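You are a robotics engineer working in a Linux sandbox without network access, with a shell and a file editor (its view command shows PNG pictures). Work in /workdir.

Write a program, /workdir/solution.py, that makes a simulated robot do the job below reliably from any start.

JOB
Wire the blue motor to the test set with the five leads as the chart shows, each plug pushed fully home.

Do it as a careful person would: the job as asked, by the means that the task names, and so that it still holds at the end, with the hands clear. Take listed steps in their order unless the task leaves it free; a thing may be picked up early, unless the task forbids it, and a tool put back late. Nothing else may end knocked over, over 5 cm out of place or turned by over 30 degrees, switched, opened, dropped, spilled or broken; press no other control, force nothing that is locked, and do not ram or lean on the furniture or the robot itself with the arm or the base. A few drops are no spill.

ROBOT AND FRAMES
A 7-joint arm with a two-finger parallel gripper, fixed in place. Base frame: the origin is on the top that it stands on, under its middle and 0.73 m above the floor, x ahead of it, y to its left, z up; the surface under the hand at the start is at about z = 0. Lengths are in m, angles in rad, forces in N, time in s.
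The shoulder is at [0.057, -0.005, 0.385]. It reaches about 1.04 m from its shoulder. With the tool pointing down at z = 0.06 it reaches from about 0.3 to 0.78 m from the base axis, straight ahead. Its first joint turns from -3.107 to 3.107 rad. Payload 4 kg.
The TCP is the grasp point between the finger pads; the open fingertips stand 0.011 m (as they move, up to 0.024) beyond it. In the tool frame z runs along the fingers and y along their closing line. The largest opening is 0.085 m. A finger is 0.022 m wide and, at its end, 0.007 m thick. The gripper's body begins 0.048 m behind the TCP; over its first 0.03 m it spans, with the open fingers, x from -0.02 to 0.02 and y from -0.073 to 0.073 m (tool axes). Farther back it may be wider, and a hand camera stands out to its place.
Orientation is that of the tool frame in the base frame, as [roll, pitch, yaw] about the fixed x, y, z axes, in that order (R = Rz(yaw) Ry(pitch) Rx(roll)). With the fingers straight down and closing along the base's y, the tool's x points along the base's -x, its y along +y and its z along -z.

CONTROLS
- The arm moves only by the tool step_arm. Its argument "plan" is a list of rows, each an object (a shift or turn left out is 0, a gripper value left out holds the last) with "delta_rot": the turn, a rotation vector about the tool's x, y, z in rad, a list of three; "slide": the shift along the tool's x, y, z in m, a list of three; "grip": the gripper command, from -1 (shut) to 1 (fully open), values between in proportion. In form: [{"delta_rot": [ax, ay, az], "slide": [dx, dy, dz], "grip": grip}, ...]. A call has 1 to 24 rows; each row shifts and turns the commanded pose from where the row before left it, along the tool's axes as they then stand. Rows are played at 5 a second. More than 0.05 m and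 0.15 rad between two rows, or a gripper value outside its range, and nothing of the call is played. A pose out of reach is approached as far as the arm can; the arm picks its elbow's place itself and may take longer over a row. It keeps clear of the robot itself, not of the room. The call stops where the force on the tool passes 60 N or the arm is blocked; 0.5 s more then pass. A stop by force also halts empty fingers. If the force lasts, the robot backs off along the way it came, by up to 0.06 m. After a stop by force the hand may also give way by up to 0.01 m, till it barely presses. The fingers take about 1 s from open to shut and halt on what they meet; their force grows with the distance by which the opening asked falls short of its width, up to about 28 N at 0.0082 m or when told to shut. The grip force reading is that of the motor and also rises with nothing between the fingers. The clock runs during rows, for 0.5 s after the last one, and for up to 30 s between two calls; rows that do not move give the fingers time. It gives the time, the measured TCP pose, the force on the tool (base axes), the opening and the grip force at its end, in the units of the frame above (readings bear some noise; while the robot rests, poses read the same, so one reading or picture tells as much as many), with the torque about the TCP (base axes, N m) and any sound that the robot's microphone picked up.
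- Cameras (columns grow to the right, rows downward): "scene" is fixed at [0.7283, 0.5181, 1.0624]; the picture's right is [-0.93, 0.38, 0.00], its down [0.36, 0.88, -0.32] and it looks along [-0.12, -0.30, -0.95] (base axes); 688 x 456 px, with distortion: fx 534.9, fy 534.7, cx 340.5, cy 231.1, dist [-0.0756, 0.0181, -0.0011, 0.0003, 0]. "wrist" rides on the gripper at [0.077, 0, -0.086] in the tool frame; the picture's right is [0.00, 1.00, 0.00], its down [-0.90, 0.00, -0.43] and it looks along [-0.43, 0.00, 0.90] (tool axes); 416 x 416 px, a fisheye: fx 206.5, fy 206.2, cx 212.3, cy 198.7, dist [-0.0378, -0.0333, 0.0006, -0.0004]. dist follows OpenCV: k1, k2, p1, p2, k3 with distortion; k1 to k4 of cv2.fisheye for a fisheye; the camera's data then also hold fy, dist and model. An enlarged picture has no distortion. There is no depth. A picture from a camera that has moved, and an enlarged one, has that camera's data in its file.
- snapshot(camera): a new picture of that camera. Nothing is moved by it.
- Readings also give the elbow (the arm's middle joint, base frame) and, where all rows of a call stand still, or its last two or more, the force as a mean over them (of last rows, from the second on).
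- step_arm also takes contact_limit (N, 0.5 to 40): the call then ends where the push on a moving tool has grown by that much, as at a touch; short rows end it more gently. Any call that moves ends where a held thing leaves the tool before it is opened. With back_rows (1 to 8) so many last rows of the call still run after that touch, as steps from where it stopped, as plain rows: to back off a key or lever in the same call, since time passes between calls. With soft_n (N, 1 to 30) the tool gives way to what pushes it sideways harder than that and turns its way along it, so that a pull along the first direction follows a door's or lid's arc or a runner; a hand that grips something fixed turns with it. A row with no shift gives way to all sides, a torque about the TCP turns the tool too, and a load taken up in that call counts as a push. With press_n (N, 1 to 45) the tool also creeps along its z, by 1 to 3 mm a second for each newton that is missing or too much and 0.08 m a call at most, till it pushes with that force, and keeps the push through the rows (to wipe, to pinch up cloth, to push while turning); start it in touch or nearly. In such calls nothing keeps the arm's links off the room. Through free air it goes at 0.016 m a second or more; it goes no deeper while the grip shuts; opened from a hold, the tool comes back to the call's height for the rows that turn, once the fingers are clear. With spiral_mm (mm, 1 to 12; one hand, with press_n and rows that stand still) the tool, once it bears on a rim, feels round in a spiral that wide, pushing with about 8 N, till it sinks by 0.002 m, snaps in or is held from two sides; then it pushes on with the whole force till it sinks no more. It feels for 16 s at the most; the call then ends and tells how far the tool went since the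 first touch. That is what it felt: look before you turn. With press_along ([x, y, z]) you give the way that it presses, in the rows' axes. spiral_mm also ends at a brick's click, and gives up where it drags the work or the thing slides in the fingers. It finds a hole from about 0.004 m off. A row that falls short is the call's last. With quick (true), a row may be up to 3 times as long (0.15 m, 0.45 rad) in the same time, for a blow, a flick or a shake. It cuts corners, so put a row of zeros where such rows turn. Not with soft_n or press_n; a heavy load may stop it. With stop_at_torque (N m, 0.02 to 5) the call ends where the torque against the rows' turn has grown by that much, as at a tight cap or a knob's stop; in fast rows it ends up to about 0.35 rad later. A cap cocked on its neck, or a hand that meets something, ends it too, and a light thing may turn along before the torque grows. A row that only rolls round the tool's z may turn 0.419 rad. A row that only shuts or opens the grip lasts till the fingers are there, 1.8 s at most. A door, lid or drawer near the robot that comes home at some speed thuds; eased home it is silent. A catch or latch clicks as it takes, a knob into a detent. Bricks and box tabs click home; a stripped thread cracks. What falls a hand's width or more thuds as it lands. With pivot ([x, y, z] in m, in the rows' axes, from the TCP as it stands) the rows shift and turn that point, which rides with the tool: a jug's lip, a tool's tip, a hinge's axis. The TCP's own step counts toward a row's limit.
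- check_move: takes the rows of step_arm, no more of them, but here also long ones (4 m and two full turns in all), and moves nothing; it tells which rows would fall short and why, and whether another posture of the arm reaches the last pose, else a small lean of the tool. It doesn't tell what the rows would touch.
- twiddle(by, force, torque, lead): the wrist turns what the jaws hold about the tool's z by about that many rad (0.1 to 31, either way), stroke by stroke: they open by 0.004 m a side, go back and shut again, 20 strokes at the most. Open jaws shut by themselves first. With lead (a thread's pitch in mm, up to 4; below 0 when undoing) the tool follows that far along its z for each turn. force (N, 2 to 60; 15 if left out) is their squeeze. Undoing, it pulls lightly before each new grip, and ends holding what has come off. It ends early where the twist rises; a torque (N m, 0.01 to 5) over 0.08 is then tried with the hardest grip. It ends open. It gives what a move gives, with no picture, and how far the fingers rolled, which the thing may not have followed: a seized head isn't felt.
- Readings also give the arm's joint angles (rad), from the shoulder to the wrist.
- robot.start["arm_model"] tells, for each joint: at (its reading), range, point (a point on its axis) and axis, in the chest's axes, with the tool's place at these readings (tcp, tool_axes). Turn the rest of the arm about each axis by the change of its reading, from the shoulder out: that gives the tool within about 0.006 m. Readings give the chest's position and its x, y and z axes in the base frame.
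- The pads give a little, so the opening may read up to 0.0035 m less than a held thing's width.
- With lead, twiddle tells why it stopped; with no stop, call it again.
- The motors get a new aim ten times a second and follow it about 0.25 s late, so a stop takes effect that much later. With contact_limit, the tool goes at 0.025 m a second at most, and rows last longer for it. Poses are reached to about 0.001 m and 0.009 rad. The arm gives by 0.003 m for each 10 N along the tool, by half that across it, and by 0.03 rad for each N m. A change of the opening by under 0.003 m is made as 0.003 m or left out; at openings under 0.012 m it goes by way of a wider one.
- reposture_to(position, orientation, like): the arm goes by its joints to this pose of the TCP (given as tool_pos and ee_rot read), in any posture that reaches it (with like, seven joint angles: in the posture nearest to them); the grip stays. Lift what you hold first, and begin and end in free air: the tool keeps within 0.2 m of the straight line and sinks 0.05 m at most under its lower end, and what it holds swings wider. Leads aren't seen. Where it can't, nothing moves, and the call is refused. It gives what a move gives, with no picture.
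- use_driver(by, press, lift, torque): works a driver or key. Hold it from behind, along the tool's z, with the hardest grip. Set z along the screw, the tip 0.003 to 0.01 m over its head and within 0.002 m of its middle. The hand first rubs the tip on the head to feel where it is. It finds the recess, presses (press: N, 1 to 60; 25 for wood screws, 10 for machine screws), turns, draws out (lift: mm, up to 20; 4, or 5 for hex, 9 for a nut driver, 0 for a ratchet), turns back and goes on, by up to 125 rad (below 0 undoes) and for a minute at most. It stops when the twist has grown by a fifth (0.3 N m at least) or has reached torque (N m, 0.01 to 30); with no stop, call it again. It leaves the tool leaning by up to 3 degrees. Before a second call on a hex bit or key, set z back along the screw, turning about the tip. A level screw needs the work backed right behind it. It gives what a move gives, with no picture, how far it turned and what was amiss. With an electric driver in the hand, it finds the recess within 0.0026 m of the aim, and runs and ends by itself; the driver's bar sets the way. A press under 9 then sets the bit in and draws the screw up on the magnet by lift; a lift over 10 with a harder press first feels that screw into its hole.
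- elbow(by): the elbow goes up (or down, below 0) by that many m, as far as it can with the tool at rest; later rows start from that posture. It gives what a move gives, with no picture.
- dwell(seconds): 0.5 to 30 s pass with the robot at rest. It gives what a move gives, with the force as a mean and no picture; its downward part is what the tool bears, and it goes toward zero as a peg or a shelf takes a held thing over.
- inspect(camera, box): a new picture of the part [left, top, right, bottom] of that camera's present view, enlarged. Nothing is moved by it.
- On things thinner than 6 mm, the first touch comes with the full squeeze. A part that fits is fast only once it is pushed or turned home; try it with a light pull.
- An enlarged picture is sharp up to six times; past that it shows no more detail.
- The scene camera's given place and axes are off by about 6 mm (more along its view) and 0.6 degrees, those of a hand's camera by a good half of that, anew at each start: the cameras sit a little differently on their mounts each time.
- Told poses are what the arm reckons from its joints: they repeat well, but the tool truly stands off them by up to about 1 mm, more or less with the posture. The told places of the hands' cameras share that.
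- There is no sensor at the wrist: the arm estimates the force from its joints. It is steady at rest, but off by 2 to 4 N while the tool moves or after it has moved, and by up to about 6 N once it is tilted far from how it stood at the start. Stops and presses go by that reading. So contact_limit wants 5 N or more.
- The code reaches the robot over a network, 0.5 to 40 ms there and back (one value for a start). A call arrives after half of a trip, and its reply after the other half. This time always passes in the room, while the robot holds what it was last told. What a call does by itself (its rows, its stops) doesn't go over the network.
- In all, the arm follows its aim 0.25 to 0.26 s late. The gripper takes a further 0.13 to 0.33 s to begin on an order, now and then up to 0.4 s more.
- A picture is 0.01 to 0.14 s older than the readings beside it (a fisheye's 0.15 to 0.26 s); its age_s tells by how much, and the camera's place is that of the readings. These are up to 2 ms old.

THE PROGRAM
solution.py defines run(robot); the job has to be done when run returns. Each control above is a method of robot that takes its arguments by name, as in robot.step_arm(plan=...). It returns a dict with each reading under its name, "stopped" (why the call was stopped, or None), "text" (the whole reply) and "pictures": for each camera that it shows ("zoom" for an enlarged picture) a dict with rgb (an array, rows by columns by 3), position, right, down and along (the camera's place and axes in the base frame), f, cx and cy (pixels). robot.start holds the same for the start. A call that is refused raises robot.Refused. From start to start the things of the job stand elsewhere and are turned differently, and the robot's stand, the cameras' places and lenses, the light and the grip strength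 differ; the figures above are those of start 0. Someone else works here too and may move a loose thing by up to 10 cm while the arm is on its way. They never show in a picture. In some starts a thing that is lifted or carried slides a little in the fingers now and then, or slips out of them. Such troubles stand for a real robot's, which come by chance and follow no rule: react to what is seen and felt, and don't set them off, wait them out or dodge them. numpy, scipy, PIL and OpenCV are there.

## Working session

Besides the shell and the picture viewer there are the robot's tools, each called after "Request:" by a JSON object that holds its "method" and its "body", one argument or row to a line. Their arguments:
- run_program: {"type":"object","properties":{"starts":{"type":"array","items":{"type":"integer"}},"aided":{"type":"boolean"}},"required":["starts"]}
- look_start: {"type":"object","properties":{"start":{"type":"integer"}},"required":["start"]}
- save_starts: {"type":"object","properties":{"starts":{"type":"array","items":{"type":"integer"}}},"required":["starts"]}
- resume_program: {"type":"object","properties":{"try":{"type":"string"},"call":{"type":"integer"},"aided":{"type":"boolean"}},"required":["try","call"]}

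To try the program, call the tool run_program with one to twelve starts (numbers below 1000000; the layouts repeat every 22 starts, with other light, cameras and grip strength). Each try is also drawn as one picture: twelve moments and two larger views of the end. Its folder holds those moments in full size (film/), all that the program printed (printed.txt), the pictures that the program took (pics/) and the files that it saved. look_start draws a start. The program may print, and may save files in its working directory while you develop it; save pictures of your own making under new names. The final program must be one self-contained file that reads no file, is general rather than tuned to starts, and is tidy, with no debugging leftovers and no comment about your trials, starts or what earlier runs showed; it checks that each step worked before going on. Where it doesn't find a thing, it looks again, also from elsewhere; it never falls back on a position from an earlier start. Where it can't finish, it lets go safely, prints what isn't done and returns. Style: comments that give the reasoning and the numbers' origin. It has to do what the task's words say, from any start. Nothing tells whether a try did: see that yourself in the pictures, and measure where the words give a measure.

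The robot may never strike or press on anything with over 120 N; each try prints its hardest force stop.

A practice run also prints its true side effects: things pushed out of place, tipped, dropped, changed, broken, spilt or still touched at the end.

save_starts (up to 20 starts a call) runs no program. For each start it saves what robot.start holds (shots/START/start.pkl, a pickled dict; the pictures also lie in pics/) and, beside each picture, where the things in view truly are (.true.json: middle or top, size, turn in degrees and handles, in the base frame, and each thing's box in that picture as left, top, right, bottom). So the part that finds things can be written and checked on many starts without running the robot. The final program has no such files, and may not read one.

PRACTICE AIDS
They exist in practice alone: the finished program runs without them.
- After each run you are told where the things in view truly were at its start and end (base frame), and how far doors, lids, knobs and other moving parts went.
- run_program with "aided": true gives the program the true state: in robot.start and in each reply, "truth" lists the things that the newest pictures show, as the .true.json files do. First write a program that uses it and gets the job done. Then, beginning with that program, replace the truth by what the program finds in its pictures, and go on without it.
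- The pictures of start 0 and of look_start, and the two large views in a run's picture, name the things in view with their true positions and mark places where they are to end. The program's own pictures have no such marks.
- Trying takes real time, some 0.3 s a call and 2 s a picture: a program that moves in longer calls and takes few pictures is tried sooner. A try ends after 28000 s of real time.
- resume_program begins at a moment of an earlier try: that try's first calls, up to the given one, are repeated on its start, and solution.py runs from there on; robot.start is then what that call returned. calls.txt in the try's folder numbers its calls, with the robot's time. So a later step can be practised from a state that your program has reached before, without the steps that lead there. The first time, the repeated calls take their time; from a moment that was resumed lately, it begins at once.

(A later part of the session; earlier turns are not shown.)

```bash
cd /workdir; cat src/a_base.py
```

```text
"""Wire the blue motor to the test set with the five leads.

The plugs lie flat but go in upright.  Each is therefore gripped with the hand
leaning back over its cable; a quarter turn later the plug hangs pin down, with
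the hand leaning behind the sockets and the cable falling away to the front.
Everything is found with the wrist camera, whose mount is first measured on the
socket rings.  Poses are 4 x 4 matrices; lengths are in m, angles in rad.
"""
import contextlib
import functools
import itertools

import cv2
import numpy as np
from scipy.optimize import least_squares
from scipy.spatial.transform import Rotation

rad = np.radians
UP = np.array([0.0, 0.0, 1.0])

# The chart: lead colour -> (test set socket, motor socket).  The order suits the motor:
# the hand leans over its back row and toward the test set, so the front row (U2, Z1)
# comes first, and each row is filled from the shaft's side.
CHART = {"black": ("N1", "U2"), "yellow": ("CAP", "Z1"), "green": ("PE", "E"),
         "blue": ("N2", "Z2"), "red": ("L", "U1")}

# Device frames sit in the middle of the socket panel: u (x) along the socket rows,
# v (y) toward the front, z up.  Sizes were measured in enlarged pictures.
MOTOR_SOCKETS = {"U1": (0.038, -0.018), "Z2": (0.0, -0.018), "E": (-0.038, -0.018),
                 "Z1": (0.019, 0.018), "U2": (-0.019, 0.018)}
SET_SOCKETS = {"L": (0.08, 0.037), "N1": (0.04, 0.037), "CAP": (0.0, 0.037),
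               "N2": (-0.04, 0.037), "PE": (-0.08, 0.037)}
MOTOR_HEIGHT, SET_HEIGHT = 0.138, 0.070
RING_RADIUS = 0.0085

# A plug's frame sits on the front face of its eight-sided body, z along the pin.
PLUG_RADIUS, BODY, TAPER, PIN = 0.0065, 0.0296, 0.01, 0.017
CABLE_LENGTH, CABLE_RADIUS = 0.58, 0.002

# Tool frame: the camera is on its +x side.  Nearly shut, the pads end 0.024 m
# beyond the TCP; they are 0.022 m wide and 0.007 m thick there.
TIP_Z, PAD_HALF, PAD_THICK = 0.024, 0.011, 0.007
CAMERA_AT = np.array([0.077, 0.0, -0.086])
FULL_GAP = 0.085
# Angle between tool and pin.  At 42 degrees the hand clears the table by 0.04 m at
# the pick-up, and the camera clears the panel by as much at the socket.
SLANT = rad(42)


class Trouble(Exception):
    """A step didn't work; the caller looks again and makes a new attempt."""


class OutOfReach(Trouble):
    """A plug is hidden or hemmed in, so the same attempt would only fail again."""


# ---------------------------------------------------------------- geometry

def turn(vector):
    return Rotation.from_rotvec(vector).as_matrix()


def rotvec(matrix):
    return Rotation.from_matrix(matrix).as_rotvec()


def frame(position=(0, 0, 0), rotation=np.eye(3)):
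    pose = np.eye(4)
    pose[:3, :3], pose[:3, 3] = rotation, position
    return pose


def flat_frame(x, y, z, yaw):
    return frame((x, y, z), turn(UP * yaw))


def nudge(change):
    """The small motion given by three shifts and a rotation vector."""
    return frame(change[:3], turn(change[3:]))


def inverse(pose):
    return frame(-pose[:3, :3].T @ pose[:3, 3], pose[:3, :3].T)


def apply(pose, points):
    return np.asarray(points, float) @ pose[:3, :3].T + pose[:3, 3]


def shifted(pose, shift):
    return frame(pose[:3, 3] + shift, pose[:3, :3])


def raised_to(pose, z):
    return shifted(pose, UP * max(0.0, z - pose[2, 3]))


def blend(a, b, part):
    between = turn(part * rotvec(a[:3, :3].T @ b[:3, :3]))
    return frame(a[:3, 3] + part * (b[:3, 3] - a[:3, 3]), a[:3, :3] @ between)


def apart(a, b):
    """Distance and angle between two poses."""
    return np.linalg.norm(b[:3, 3] - a[:3, 3]), np.linalg.norm(rotvec(a[:3, :3].T @ b[:3, :3]))


def in_steps(start, way, step=0.04, angle=0.13):
    """The poses after `start` on straight lines through `way`."""
    poses = []
    for a, b in zip([start] + list(way), way):
        distance, swing = apart(a, b)
        count = int(max(1, np.ceil(distance / step), np.ceil(swing / angle)))
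        poses += [blend(a, b, (i + 1) / count) for i in range(count)]
    return poses


def bearing(vector):
    return np.arctan2(vector[1], vector[0])


def wrap(angle):
    return (angle + np.pi) % (2 * np.pi) - np.pi


def hand_rotation(side, tilt):
    """Fingers down with the camera toward the bearing `side`, then tilted that way."""
    return turn(UP * side) @ np.diag([1.0, -1.0, -1.0]) @ turn([0, tilt, 0])


def lying_plug(x, y, yaw, z=PLUG_RADIUS):
    """A plug flat on the bench, with its x up and its pin toward the bearing `yaw`."""
    return frame((x, y, z), hand_rotation(yaw, np.pi / 2))


# ---------------------------------------------------------------- what the hand can hit

@functools.lru_cache(maxsize=None)
def hand_points(gap):
    """Points on the hand's outline, 0.01 m apart or less, in the tool frame."""
    inner = gap / 2
    # Blocks as (x from, x to, y from, y to, z from, z to), mirrored in y; taken from
    # side and front views of the hand.
    blocks = [(-PAD_HALF, PAD_HALF, inner, inner + PAD_THICK, 0.014, TIP_Z),
              (-PAD_HALF, PAD_HALF, inner, inner + 0.013, -0.015, 0.014),
              (-0.015, 0.015, inner, inner + 0.034, -0.030, -0.015),
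              (-0.015, 0.015, inner, 0.050 + inner / 2, -0.048, -0.030),
              (-0.016, 0.016, 0.0, 0.065 + inner / 5, -0.085, -0.048),
              (-0.021, 0.021, 0.0, 0.043, -0.103, -0.060),
              (-0.055, -0.032, 0.0, 0.022, -0.127, -0.084),     # box opposite the camera
              (0.063, 0.099, 0.0, 0.014, -0.120, -0.084),       # camera
              (0.035, 0.079, 0.0, 0.047, -0.167, -0.139)]       # vision module
    points = []
    for block in blocks:
        axes = [np.linspace(a, b, int(np.ceil((b - a) / 0.01)) + 1)
                for a, b in zip(block[::2], block[1::2])]
        grid = np.array(list(itertools.product(*axes)))
        on_face = np.isclose(grid, block[::2]) | np.isclose(grid, block[1::2])
        points += [grid[on_face.sum(1) >= 2] * (1, side, 1) for side in (1, -1)]
    around = np.linspace(0, 2 * np.pi, 16, endpoint=False)
    points += [np.c_[0.039 * np.cos(around), 0.039 * np.sin(around), np.full(16, z)]
               for z in np.arange(-0.103, -0.26, -0.015)]
    return np.vstack(points)


class Box:
    def __init__(self, pose, low, high):
        low, high = np.array(low, float), np.array(high, float)
        self.pose = pose @ frame((low + high) / 2)
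        self.half = (high - low) / 2

    def distance(self, points):
        out = np.abs((points - self.pose[:3, 3]) @ self.pose[:3, :3]) - self.half
        return np.linalg.norm(np.maximum(out, 0), axis=-1) + np.minimum(out.max(-1), 0)

    def corners(self):
        return apply(self.pose, self.half * list(itertools.product((-1, 1), repeat=3)))


def finger_boxes(pose, gap):
    """Boxes that hold all that the camera sees of the hand; opening draws the tips back."""
    tip = TIP_Z + 0.002 - 0.013 * (gap / FULL_GAP) ** 2
    blocks = [((-0.013, gap / 2 - 0.002, -0.02), (0.013, gap / 2 + 0.015, tip)),
              ((-0.02, gap / 2 - 0.012, -0.09), (0.02, 0.08, tip - 0.036)),
              ((-0.03, 0.0, -0.12), (0.03, 0.08, -0.045))]
    return [Box(pose @ frame(rotation=turn(UP * half)), low, high) for low, high in blocks for half in (0, np.pi)]


def clearance(boxes, points):
    return np.min([box.distance(points) for box in boxes], axis=0)


def hand_clearance(boxes, poses, gap):
    """For each tool pose, the least distance from the hand to the boxes."""
    poses = np.asarray(poses)
    points = hand_points(round(gap, 3)) @ poses[:, :3, :3].transpose(0, 2, 1) + poses[:, None, :3, 3]
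    return clearance(boxes, points).min(1)


# The robot's own stand (plate and pole) is fixed in the base frame.
STAND = [Box(frame(), (-0.10, -0.135, 0.0), (0.135, 0.225, 0.105)),
         Box(frame(), (-0.085, 0.135, 0.1), (-0.025, 0.195, 1.2))]
BENCH = Box(frame(), (-2, -2, -1), (2, 2, 0))
CABLE_ZONE = Box(frame(), (-2, -2, -1), (2, 2, 0.215))     # seated cables arch up to here


class Device:
    """The motor or the test set: its pose, its sockets and which of them are wired."""

    def __init__(self, name, height, sockets, solids):
        self.name, self.height, self.sockets, self.solids = name, height, sockets, solids
        self.pose = None
        self.wired = {}
        self.may_have_moved = False

    def socket(self, name):
        return self.pose @ frame((*self.sockets[name], 0))

    def free_sockets(self):
        return [name for name in self.sockets if name not in self.wired]

    def boxes(self):
        return [Box(self.pose, low, high) for low, high in self.solids]

    def plug_boxes(self):
        """Seated plugs with their tapers; the cables above them give way."""
        return [Box(self.socket(name), (-half, -half, 0), (half, half, top))
                for name in self.wired for half, top in ((PLUG_RADIUS, BODY), (0.004, BODY + TAPER + 0.004))]


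def new_motor():
    return Device("motor", MOTOR_HEIGHT, MOTOR_SOCKETS, [
        ((-0.058, -0.045, -0.04), (0.058, 0.045, 0.0)),           # terminal box
        ((-0.085, -0.058, -0.112), (0.113, 0.058, -0.045)),       # the round body: its waist,
        ((-0.085, -0.042, -0.138), (0.113, 0.042, -0.02)),        # its top and belly
        ((-0.054, -0.062, -0.138), (0.054, 0.062, -0.128)),       # feet
        ((-0.114, -0.007, -0.086), (-0.08, 0.007, -0.071))])      # shaft


def new_test_set():
    return Device("test set", SET_HEIGHT, SET_SOCKETS, [((-0.12, -0.07, -0.07), (0.12, 0.07, 0.0))])


# ---------------------------------------------------------------- the arm

class ArmModel:
    """Kinematics for many postures at once, to foresee where straight moves lead."""

    def __init__(self, start):
        model, chest = start["arm_model"], np.array(start["chest position"])
        self.at = np.array(model["at"])
        self.low, self.high = np.array(model["range"]).T
        self.points = np.array(model["point"]) + chest
        self.axes = np.array(model["axis"]) / np.linalg.norm(model["axis"], axis=1)[:, None]
        self.tool = frame(np.array(model["tcp"]) + chest,
                          Rotation.from_matrix(np.array(model["tool_axes"]).T).as_matrix())

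    def forward(self, q):
        """Tool position and rotation, and each joint's point and axis."""
        rotation, shift = np.tile(np.eye(3), (len(q), 1, 1)), np.zeros((len(q), 3))
        points, axes = [], []
        for point, axis, angle in zip(self.points, self.axes, (q - self.at).T):
            points.append(rotation @ point + shift)
            axes.append(rotation @ axis)
            rotation = rotation @ turn(angle[:, None] * axis)
            shift = points[-1] - rotation @ point
        return (rotation @ self.tool[:3, 3] + shift, rotation @ self.tool[:3, :3],
                np.stack(points, 1), np.stack(axes, 1))

    def solve(self, q, pose, rounds):
        """Least joint motion to the pose, as the robot does it; also tells who got there."""
        for _ in range(rounds):
            position, rotation, points, axes = self.forward(q)
            # Angles count as the arc that they make at 0.3 m, the length of the hand.
            error = np.c_[pose[:3, 3] - position, 0.3 * rotvec(pose[:3, :3] @ rotation.transpose(0, 2, 1))]
            jacobian = np.concatenate([np.cross(axes, position[:, None] - points), 0.3 * axes], 2)
            normal = jacobian.transpose(0, 2, 1) @ jacobian + 2e-4 * np.eye(6)
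            step = (jacobian @ np.linalg.solve(normal, error[..., None]))[..., 0]
            step *= 0.4 / np.maximum(0.4, np.abs(step).max(1, keepdims=True))
            q = np.clip(q + step, self.low, self.high)
        return q, np.linalg.norm(error, axis=1) < 0.002

    def room(self, q, boxes):
        """Clearance of the links (0.05 m thick), and margin to the joints' ends."""
        points = self.forward(q)[2]
        # Upper arm, forearm and the first half of the wrist; the rest counts as hand.
        links = np.stack([points[:, a] + part * length * (points[:, b] - points[:, a])
                          for a, b, length in ((2, 3, 1), (3, 5, 1), (5, 6, 0.5)) for part in (0.25, 0.5, 0.75, 1)], 1)
        # A straight elbow is an end, too: the arm's reach ends there.
        margin = np.minimum(np.minimum(q - self.low, self.high - q).min(1), 0.7 * (np.abs(q[:, 3]) - 0.2))
        return clearance(boxes, links).min(1) - 0.05, margin

    def follow(self, q, poses, boxes):
        """Postures at the end of the poses, and each run's merit (-inf where it fails)."""
        q, merit = q.copy(), np.full(len(q), np.inf)
        for pose in poses:
            alive = np.flatnonzero(merit > -np.inf)
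            if not len(alive):
                break
            ahead, there = self.solve(q[alive], pose, 4)
            free, margin = self.room(ahead, boxes)
            # A leap of a joint means a singular posture, where the real arm may go another way.
            leap = np.abs(ahead - q[alive]).max(1)
            good = there & (free > 0.012) & (margin > 0.06) & (leap < 0.55)
            here = np.minimum.reduce([free / 0.08, margin / 0.35, (0.6 - leap) / 0.3, np.ones(len(alive))])
            merit[alive] = np.minimum(merit[alive], np.where(good, here, -np.inf))
            q[alive] = ahead
        return q, merit

    def postures(self, pose):
        """A spread of postures for the pose: elbow swung either way, wrist flipped or not."""
        toward = bearing(pose[:3, 3] - 0.3 * pose[:3, 2])
        seeds = np.array([(toward + 0.55 * swing, 0.8, swing, 1.5, roll, bend, spin)
                          for swing in (-1.2, -0.6, 0.0, 0.6, 1.2) for roll in (-2.2, 0.0, 2.2)
                          for bend in (-1.0, 1.0) for spin in (-2.0, 0.0, 2.0)])
        q, there = self.solve(seeds, pose, 25)
        return q[there & (q[:, 1] > -0.3)]


class Arm:
    """The robot's controls in terms of poses."""

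    def __init__(self, robot):
        self.robot = robot
        self.reading = robot.start
        self.model = ArmModel(robot.start)
        self.wall = None
        self.sounds = ""        # all that was heard since someone cleared it

    @property
    def pose(self):
        return frame(self.reading["tool_pos"], Rotation.from_euler("xyz", self.reading["ee_rot"]).as_matrix())

    @property
    def joints(self):
        return np.array([self.reading["joint angles"]])

    @property
    def gap(self):
        return self.reading["finger_gap"]

    @property
    def force(self):
        return np.array(self.reading["contact_force"])

    @staticmethod
    def rows(poses):
        steps = [inverse(a) @ b for a, b in zip(poses, poses[1:])]
        return [{"slide": step[:3, 3].tolist(), "delta_rot": rotvec(step[:3, :3]).tolist()} for step in steps]

    def play(self, rows, **options):
        """Play rows; False if the call was stopped."""
        self.reading = self.robot.step_arm(plan=rows, **options)
        self.sounds += "".join(line for line in self.reading["text"].splitlines() if line.startswith("heard"))
        return not self.reading["stopped"]

    def wall_room(self, poses):
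        """The links' least distance from the wall, from here through the poses."""
        if self.wall is None:
            return np.inf
        postures = [self.joints]
        for pose in poses:
            postures.append(self.model.solve(postures[-1], pose, 3)[0])
        return self.model.room(np.vstack(postures[1:]), [self.wall])[0].min()

    def attempt(self, way, step=0.04, angle=0.13, **options):
        """Go through the poses on straight lines; False if the arm was stopped on the way."""
        poses = in_steps(self.pose, way, step, angle)
        rows = self.rows([self.pose] + poses)
        while rows:
            # The arm picks its elbow's place itself, and the model foresees that (to 0.03 m)
            # only for some 0.2 m.  So it goes in parts, and the elbow is raised off the wall.
            count = min(24, round(0.2 / step))
            if self.wall_room(poses[:count]) < 0.0:
                with contextlib.suppress(self.robot.Refused):
                    self.reading = self.robot.elbow(by=0.15)
                if self.wall_room(poses[:count]) < min(-0.02, self.wall_room([self.pose]) - 0.002):
                    return False
            if not self.play(rows[:count], **options):
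                return False
            rows, poses = rows[count:], poses[count:]
        return True

    def move(self, way, **options):
        if not self.attempt(way, **options):
            raise Trouble(f"the arm stopped: {self.reading['stopped'] or 'its elbow is at the wall'}")
        distance, angle = apart(self.pose, way[-1])
        if distance > 0.008 or angle > 0.05:
            raise Trouble("the arm fell short")

    def settle_at(self, pose, within=0.0006):
        """Move, then take out what joint friction leaves (about 0.001 m)."""
        for _ in range(4):
            self.move([pose], step=0.02)
            if apart(self.pose, pose)[0] < within:
                break

    def reaches(self, way):
        """The robot's own verdict on a way from here; it knows its body better than the model."""
        return not self.robot.check_move(plan=self.rows([self.pose] + list(way))[:24]).get("would fall short")

    def open_to(self, gap):
        self.play([{"grip": 2 * gap / FULL_GAP - 1}])

    def rest(self, seconds=0.5):
        self.reading = self.robot.dwell(seconds=seconds)

    def swing(self, path):
        """Go by joints through the postures, in stages too short for the robot to take another way."""
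        here = self.joints[0]
        for joints, following in zip(path, [*path[1:], np.inf]):
            if np.abs(following - here).max() > 0.9:
                here = joints
                position, rotation = (part[0] for part in self.model.forward(joints[None])[:2])
                try:
                    self.reading = self.robot.reposture_to(
                        position=position.tolist(), orientation=Rotation.from_matrix(rotation).as_euler("xyz").tolist(),
                        like=joints.tolist())
                except self.robot.Refused:
                    return False
                if self.reading["stopped"]:
                    raise Trouble(f"the arm stopped: {self.reading['stopped']}")
        return True

    def swing_path(self, goal, boxes):
        """Postures from here to the goal that keep off everything, or None."""
        parts = np.linspace(0, 1, 25)[1:, None]
        # An arm that starts too near to something must still be able to leave.
        least = min(0.01, self.model.room(self.joints, boxes)[0][0] - 0.003)
        for lift in (0.0, 0.3, 0.6):        # of the shoulder, half way
            path = self.joints + parts * (goal - self.joints) - lift * np.sin(np.pi * parts) * np.eye(7)[1]
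            poses = [frame(*pose) for pose in zip(*self.model.forward(path)[:2])]
            if (self.model.room(path, boxes)[0].min() > least
                    and hand_clearance(boxes + [CABLE_ZONE], poses, self.gap).min() > 0.012):
                return path
        return None

    def best_merit(self, way, boxes):
        return self.model.follow(self.model.postures(way[0]), in_steps(way[0], way), boxes)[1].max(initial=-np.inf)

    def travel(self, way, boxes, least=0.0):
        """Go to way[0] in a posture that does all the rest with the `least` merit; False if there is none."""
        model, rest, there = self.model, in_steps(way[0], way), in_steps(self.pose, way[:1])
        straight, merit = model.follow(self.joints, there, boxes)
        if (merit[0] > 0.3 and model.follow(straight, rest, boxes)[1][0] > max(least, 0.6)
                and hand_clearance(boxes, there, self.gap).min() > 0.01 and self.reaches(way)):
            self.move(way[:1])
            if model.follow(self.joints, rest, boxes)[1][0] > max(least, 0.3):
                return True
        q = np.vstack([straight, model.postures(way[0])])
        merit = model.follow(q, rest, boxes)[1]
        if merit.max() <= least:
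            return False
        # Among equals: the elbow high, and little way to go.
        liking = merit + 0.5 * model.forward(q)[2][:, 3, 2] - 0.03 * np.abs(q - self.joints).sum(1)
        paths = (self.swing_path(q[i], boxes) for i in np.argsort(-liking)[:15] if merit[i] > least)
        for path in itertools.islice((path for path in paths if path is not None), 3):
            if self.swing(path) and self.reaches(way):
                self.move(way[:1])
                return True
        return False
```

```bash
cd /workdir; cat src/d_job.py
```

```text
# ---------------------------------------------------------------- the workplace

CRUISE_Z = 0.25         # the lowest point of the hand passes over seated cables at this height
CAMERA_TILT = rad(25.5)  # the camera looks this far off the tool's z, toward the fingers


def aloft(pose):
    return shifted(pose, UP * max(0.0, CRUISE_Z - apply(pose, hand_points(0.02))[:, 2].min()))


def view_pose(target, distance, side, tilt, aim):
    """The tool pose that shows the target `aim` above the picture's middle, clear of the fingers."""
    rotation = hand_rotation(side, tilt)
    ray = np.array([np.sin(aim - CAMERA_TILT), 0, np.cos(aim - CAMERA_TILT)])
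    return frame(target - rotation @ (CAMERA_AT + distance * ray), rotation)


class Cell:
    """What is known of the workplace, and the ways to look at it."""

    def __init__(self, robot):
        self.robot, self.arm = robot, Arm(robot)
        self.motor, self.test_set = new_motor(), new_test_set()
        self.devices = (self.motor, self.test_set)
        self.mount = np.eye(4)
        self.lens = robot.start["pictures"]["wrist"]
        self.bench = None       # frame on the front edge, level with the test set: x along it, y outward
        self.backdrop = []
        self.overview, self.loose = None, []

    def obstacles(self):
        boxes = STAND + self.backdrop
        for device in self.devices:
            if device.pose is not None:
                boxes = boxes + device.boxes() + device.plug_boxes()
        return boxes

    def set_bench(self, edge):
        """Lay the bench frame on that edge, and keep the arm off the chart and the wall."""
        self.bench = edge
        # The chart (0.42 m wide, 0.265 m high) stands behind the test set, 0.40 m or more
        # from the edge, and leans back by 33 degrees.
        chart = Box(self.bench @ frame((0, -0.40, 0), turn([rad(33), 0, 0])), (-0.3, -0.1, 0), (0.3, 0, 0.32))
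        # The bench is 0.70 m deep.  The elbow is 0.02 m thicker than the links, and strays by 0.04 m.
        self.arm.wall = Box(self.bench, (-2, -2, -1), (2, -0.64, 2))
        self.backdrop = [chart, self.arm.wall]

    def on_bench(self, points):
        """Points in the bench frame."""
        return apply(inverse(self.bench), points)

    def snapshot(self):
        return Picture(self.robot.snapshot(camera="wrist")["pictures"]["wrist"], self.mount)

    def enlarge(self, points):
        """An enlarged picture of the part of the wrist camera's view that holds the points."""
        # The camera's told place rides with the tool, so the lens's first picture tells the box.
        lens = Picture(self.lens, self.mount)
        lens.pose = self.arm.pose @ frame(CAMERA_AT, turn([0, -CAMERA_TILT, 0]) @ turn(UP * np.pi / 2)) @ self.mount
        # Beyond 125 px from the middle an undistorted picture spends its pixels on the rim.
        pixels = np.clip(lens.project(points), lens.centre - 125, lens.centre + 125)
        middle = (pixels.min(0) + pixels.max(0)) / 2
        half = max(np.ptp(pixels, axis=0).max() / 2, 35)       # six times is the sharpest
        middle = np.clip(middle, lens.centre - 125 + half, lens.centre + 125 - half)
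        box = np.round(np.r_[middle - half, middle + half]).astype(int).tolist()
        return Picture(self.robot.inspect(camera="wrist", box=box)["pictures"]["zoom"], self.mount)

    def rise(self):
        above = aloft(self.arm.pose)
        if apart(self.arm.pose, above)[0] > 0.005:
            self.arm.attempt([above])

    def go_to(self, poses):
        """Take the hand to the first of the poses that it can get to from above."""
        self.rise()
        boxes = self.obstacles() + [BENCH]
        for pose in poses:
            way = [aloft(pose), pose]
            if hand_clearance(boxes, in_steps(way[0], way), self.arm.gap).min() < 0.012:
                continue
            if self.arm.travel(way, boxes):
                self.arm.move([pose])
                self.arm.rest()
                return True
        return False

    def look_down(self, target, distance, side, aim=rad(15)):
        """Put the camera over the target, with its side as near to `side` as the arm allows."""
        return self.go_to(view_pose(target, distance, side + rad(swing), CAMERA_TILT - aim + rad(lean), aim)
                          for lean in (0, 20, -20) for swing in (0, 45, -45, 90, -90, 180))

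    def spot(self, device, picture, centre, reach):
        """Take the device's rough pose from a wide picture, if it shows there."""
        score, pose = match_panel(picture, device, centre, reach, rad(np.arange(-180, 180, 6)))
        # A panel in full view correlates by 0.6 to 0.8, other things by 0.45 at most.
        if score > 0.5:
            device.pose = match_panel(picture, device, pose[:3, 3], 0.02,
                                      bearing(pose[:3, 0]) + rad(np.arange(-6, 6.1, 1.5)))[1]
        return score > 0.5

    def first_views(self):
        """The pictures of the start, then new ones toward the left, away from the wall."""
        yield from (Picture(self.robot.start["pictures"][camera], np.eye(4)) for camera in ("scene", "wrist"))
        for toward, radius in ((15, 0.5), (40, 0.45), (15, 0.35), (25, 0.65)):
            self.look_down(apply(flat_frame(0, 0, 0.1, rad(toward)), (radius, 0, 0)), 0.37, rad(toward))
            yield self.snapshot()

    def find_devices(self):
        """Rough poses of the bench's edge and of both devices."""
        for count, picture in enumerate(self.first_views()):
            found = [device for device in self.devices
                     if device.pose is not None or self.spot(device, picture, np.array([0.45, 0.1, 0.1]), 0.4)]
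            if len(found) == 2 or found and count:
                break
        else:
            raise Trouble("neither the motor nor the test set is to be seen")
        # They stand in a row along the bench, 0.28 m apart and some 0.3 m from its edge.
        row = flat_frame(*found[-1].pose[:2, 3], 0.0, bearing(sum(device.pose[:3, 0] for device in found)))
        row = row @ frame((0.28 * (found[-1] is self.motor), 0, 0))
        if len(found) == 2:
            row = flat_frame(*row[:3, 3], bearing(self.test_set.pose[:3, 3] - self.motor.pose[:3, 3] + 0.4 * row[:3, 0]))
        self.take_edge(Picture(self.robot.start["pictures"]["scene"], np.eye(4)), row @ frame((0, 0.3, 0)))
        for device in self.devices:
            if device.pose is None:
                device.pose = row @ frame((-0.28 * (device is self.motor), 0, device.height))
            self.locate(device)

    def locate(self, device):
        """Look from above for a device within 0.15 m of where it is thought to be."""
        for u, v, side in ((0, 0, 0), (0, 0.05, -90), (0.08, 0.05, 45), (-0.08, 0.05, -45)):
            if (self.look_down(apply(device.pose, (u, v, 0)), 0.3, bearing(self.bench[:3, 0]) + rad(side))
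                    and self.spot(device, self.snapshot(), device.pose[:3, 3], 0.15)):
                return
        raise Trouble(f"the {device.name} is not to be seen")

    def take_edge(self, picture, guess):
        contrast, edge = find_edge(picture, guess)
        edge = edge if contrast > 0.3 else guess      # the true edge has 0.45 or more
        self.set_bench(edge @ frame((apply(inverse(edge), guess[:3, 3])[0], 0, 0)))

    def read_rings(self, device, reach, names):
        """An enlarged picture of those sockets, and the rings found in it."""
        around = np.vstack([plane_grid(device.socket(name), *[0.01 + reach] * 3).reshape(-1, 3) for name in names])
        picture = self.enlarge(around)
        return picture, find_rings(picture, device, names, reach)

    def face(self, device, side, tilt):
        """Point the camera at a device's sockets from that side of it, with the hand at that tilt (degrees)."""
        middle = apply(device.pose, (*np.mean(list(device.sockets.values()), axis=0), 0))
        side = bearing(device.pose[:3, 0]) + rad(side)
        return self.go_to(view_pose(middle, 0.21, side + rad(swing), rad(tilt), rad(10)) for swing in (0, 30, -30))

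    def sight(self, device, side, tilt):
        """Fit a device to its free rings.  Returns the picture, the device and the rings; None if they don't show."""
        free = device.free_sockets()
        if not self.face(device, side, tilt):
            return None
        picture, rings = self.read_rings(device, 0.012, free)
        if len(rings) < max(1, len(free) - 1):
            return None
        pose, misfit = fit_panel(picture, device, rings, np.array([0.01, 0.01, 0.001, 0.005, 0.005, 0.1]))
        if misfit > 0.0004:
            return None
        device.pose = pose
        return picture, device, rings

    def survey(self):
        """Find both devices, measure the camera's mount on their rings, and then the bench's edge."""
        self.find_devices()
        # Views from several sides and slants tell a shifted camera from a shifted device.
        views = [(self.test_set, 0, 20), (self.test_set, -90, -25), (self.test_set, -90, 20),
                 (self.motor, -90, -25), (self.motor, 0, 20), (self.motor, 90, 20), (self.motor, -90, 40)]
        sightings = list(filter(None, itertools.starmap(self.sight, views)))
        if any(sum(seen is device for _, seen, _ in sightings) < 2 for device in self.devices):
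            raise Trouble("too few good views of the sockets")
        self.mount, poses = calibrate(sightings)
        for device, pose in poses.items():
            device.pose = pose
        # The scene camera puts the edge up to 0.025 m off, and plugs lie as near to it as that.
        if self.look_down(apply(self.bench, (-0.15, -0.1, 0)), 0.45, bearing(self.bench[:3, 1]), aim=0.0):
            self.take_edge(self.snapshot(), self.bench)

    def find_again(self, device):
        """Bring the pose of a device up to date; it keeps the old one if nothing better is seen."""
        device.may_have_moved, known = False, device.pose
        with contextlib.suppress(Trouble):
            self.locate(device)
        distance, angle = apart(known, device.pose)
        if distance < 0.006 and angle < rad(4):     # within the error of a wide picture
            device.pose = known
        return self.sight(device, -90, -25) or self.sight(device, -90, 20)

    def check_sockets(self, device):
        """Strike off the sockets that have lost their plug."""
        if device.wired and (self.face(device, -90, -25) or self.face(device, -90, -10)):
            for name, rays in self.read_rings(device, 0.003, list(device.wired))[1].items():
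                if len(rays) >= 44:     # of 48; seen aslant, a plug hides a quarter of its ring
                    del device.wired[name]

    def bench_view(self, picture, centre, radius):
        return BenchView(picture, centre, radius, self.bench, self.obstacles() + finger_boxes(self.arm.pose, self.arm.gap))

    def lookouts(self, device):
        """Places (u, v, camera side) in the bench frame to look down on, the device's own end first."""
        motor = self.on_bench(self.motor.pose[:3, 3])[0]
        ends = [(motor - 0.13, -0.13, np.pi), (0.14, -0.13, 0.0)]
        own, other = ends if device is self.motor else ends[::-1]
        return [own, (motor / 2, -0.17, -np.pi / 2), (own[0], -0.27, own[2]), other, (motor / 2, -0.05, own[2])]

    def overlook(self, u, v, side):
        """Look down on that part of the bench, and note the loose plugs there."""
        centre = apply(self.bench, (u, v, 0))
        if not self.look_down(centre, 0.38, bearing(self.bench[:3, 0]) + side):
            return []
        self.overview = self.bench_view(self.snapshot(), centre, 0.36)
        self.loose = self.overview.plugs()
        return self.loose

    def close_view(self, plug):
        around = plane_grid(frame(plug.middle), 0.045, 0.045, 0.045).reshape(-1, 3)
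        return self.bench_view(self.enlarge(around), plug.middle, 0.06)

    def look_closer(self, plug):
        """The plug as an enlarged picture shows it, or None if there is none after all."""
        view = self.close_view(plug)
        seen = view.plug_near(plug.colour, plug.middle)
        if seen.likeness < 0.35 or not view.sees(seen.middle):
            return None
        pose = view.pin_first(plug.colour, fit_outline(view.picture, seen.pose, is_rough=True))
        return Plug(plug.colour, fit_outline(view.picture, pose), seen.likeness, view)

    def look_along(self, plug):
        """The pieces of a plug's cable, from an enlarged picture in which the fingers hide none of it."""
        middle = apply(plug.pose, (0, 0, -0.13))
        if not self.look_down(middle, 0.36, bearing(-self.bench[:3, 1])):
            return []
        picture = self.enlarge(plane_grid(frame(middle), 0.13, 0.13, 0.13).reshape(-1, 3))
        return list(self.bench_view(picture, middle, 0.13).cable(plug))

    def find_plug(self, colour, device):
        for u, v, side in self.lookouts(device):
            centre = apply(self.bench, (u, v, 0))
            plugs = [plug for plug in self.overlook(u, v, side) if plug.colour == colour]
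            # Sure ones first, and of a lead's two plugs the nearer.
            for plug in sorted(plugs, key=lambda plug: np.linalg.norm(plug.middle - centre) + (plug.likeness < 0.55)):
                camera = self.overview.picture
                if np.abs(camera.project(plug.middle) - camera.centre).max() > 100:
                    self.look_down(plug.middle, 0.38, bearing(self.bench[:3, 0]) + side)
                seen = self.look_closer(plug)
                if seen:
                    self.loose = [other for other in self.loose if other is not plug]
                    return seen
        raise OutOfReach(f"no loose {colour} plug is to be seen")
```

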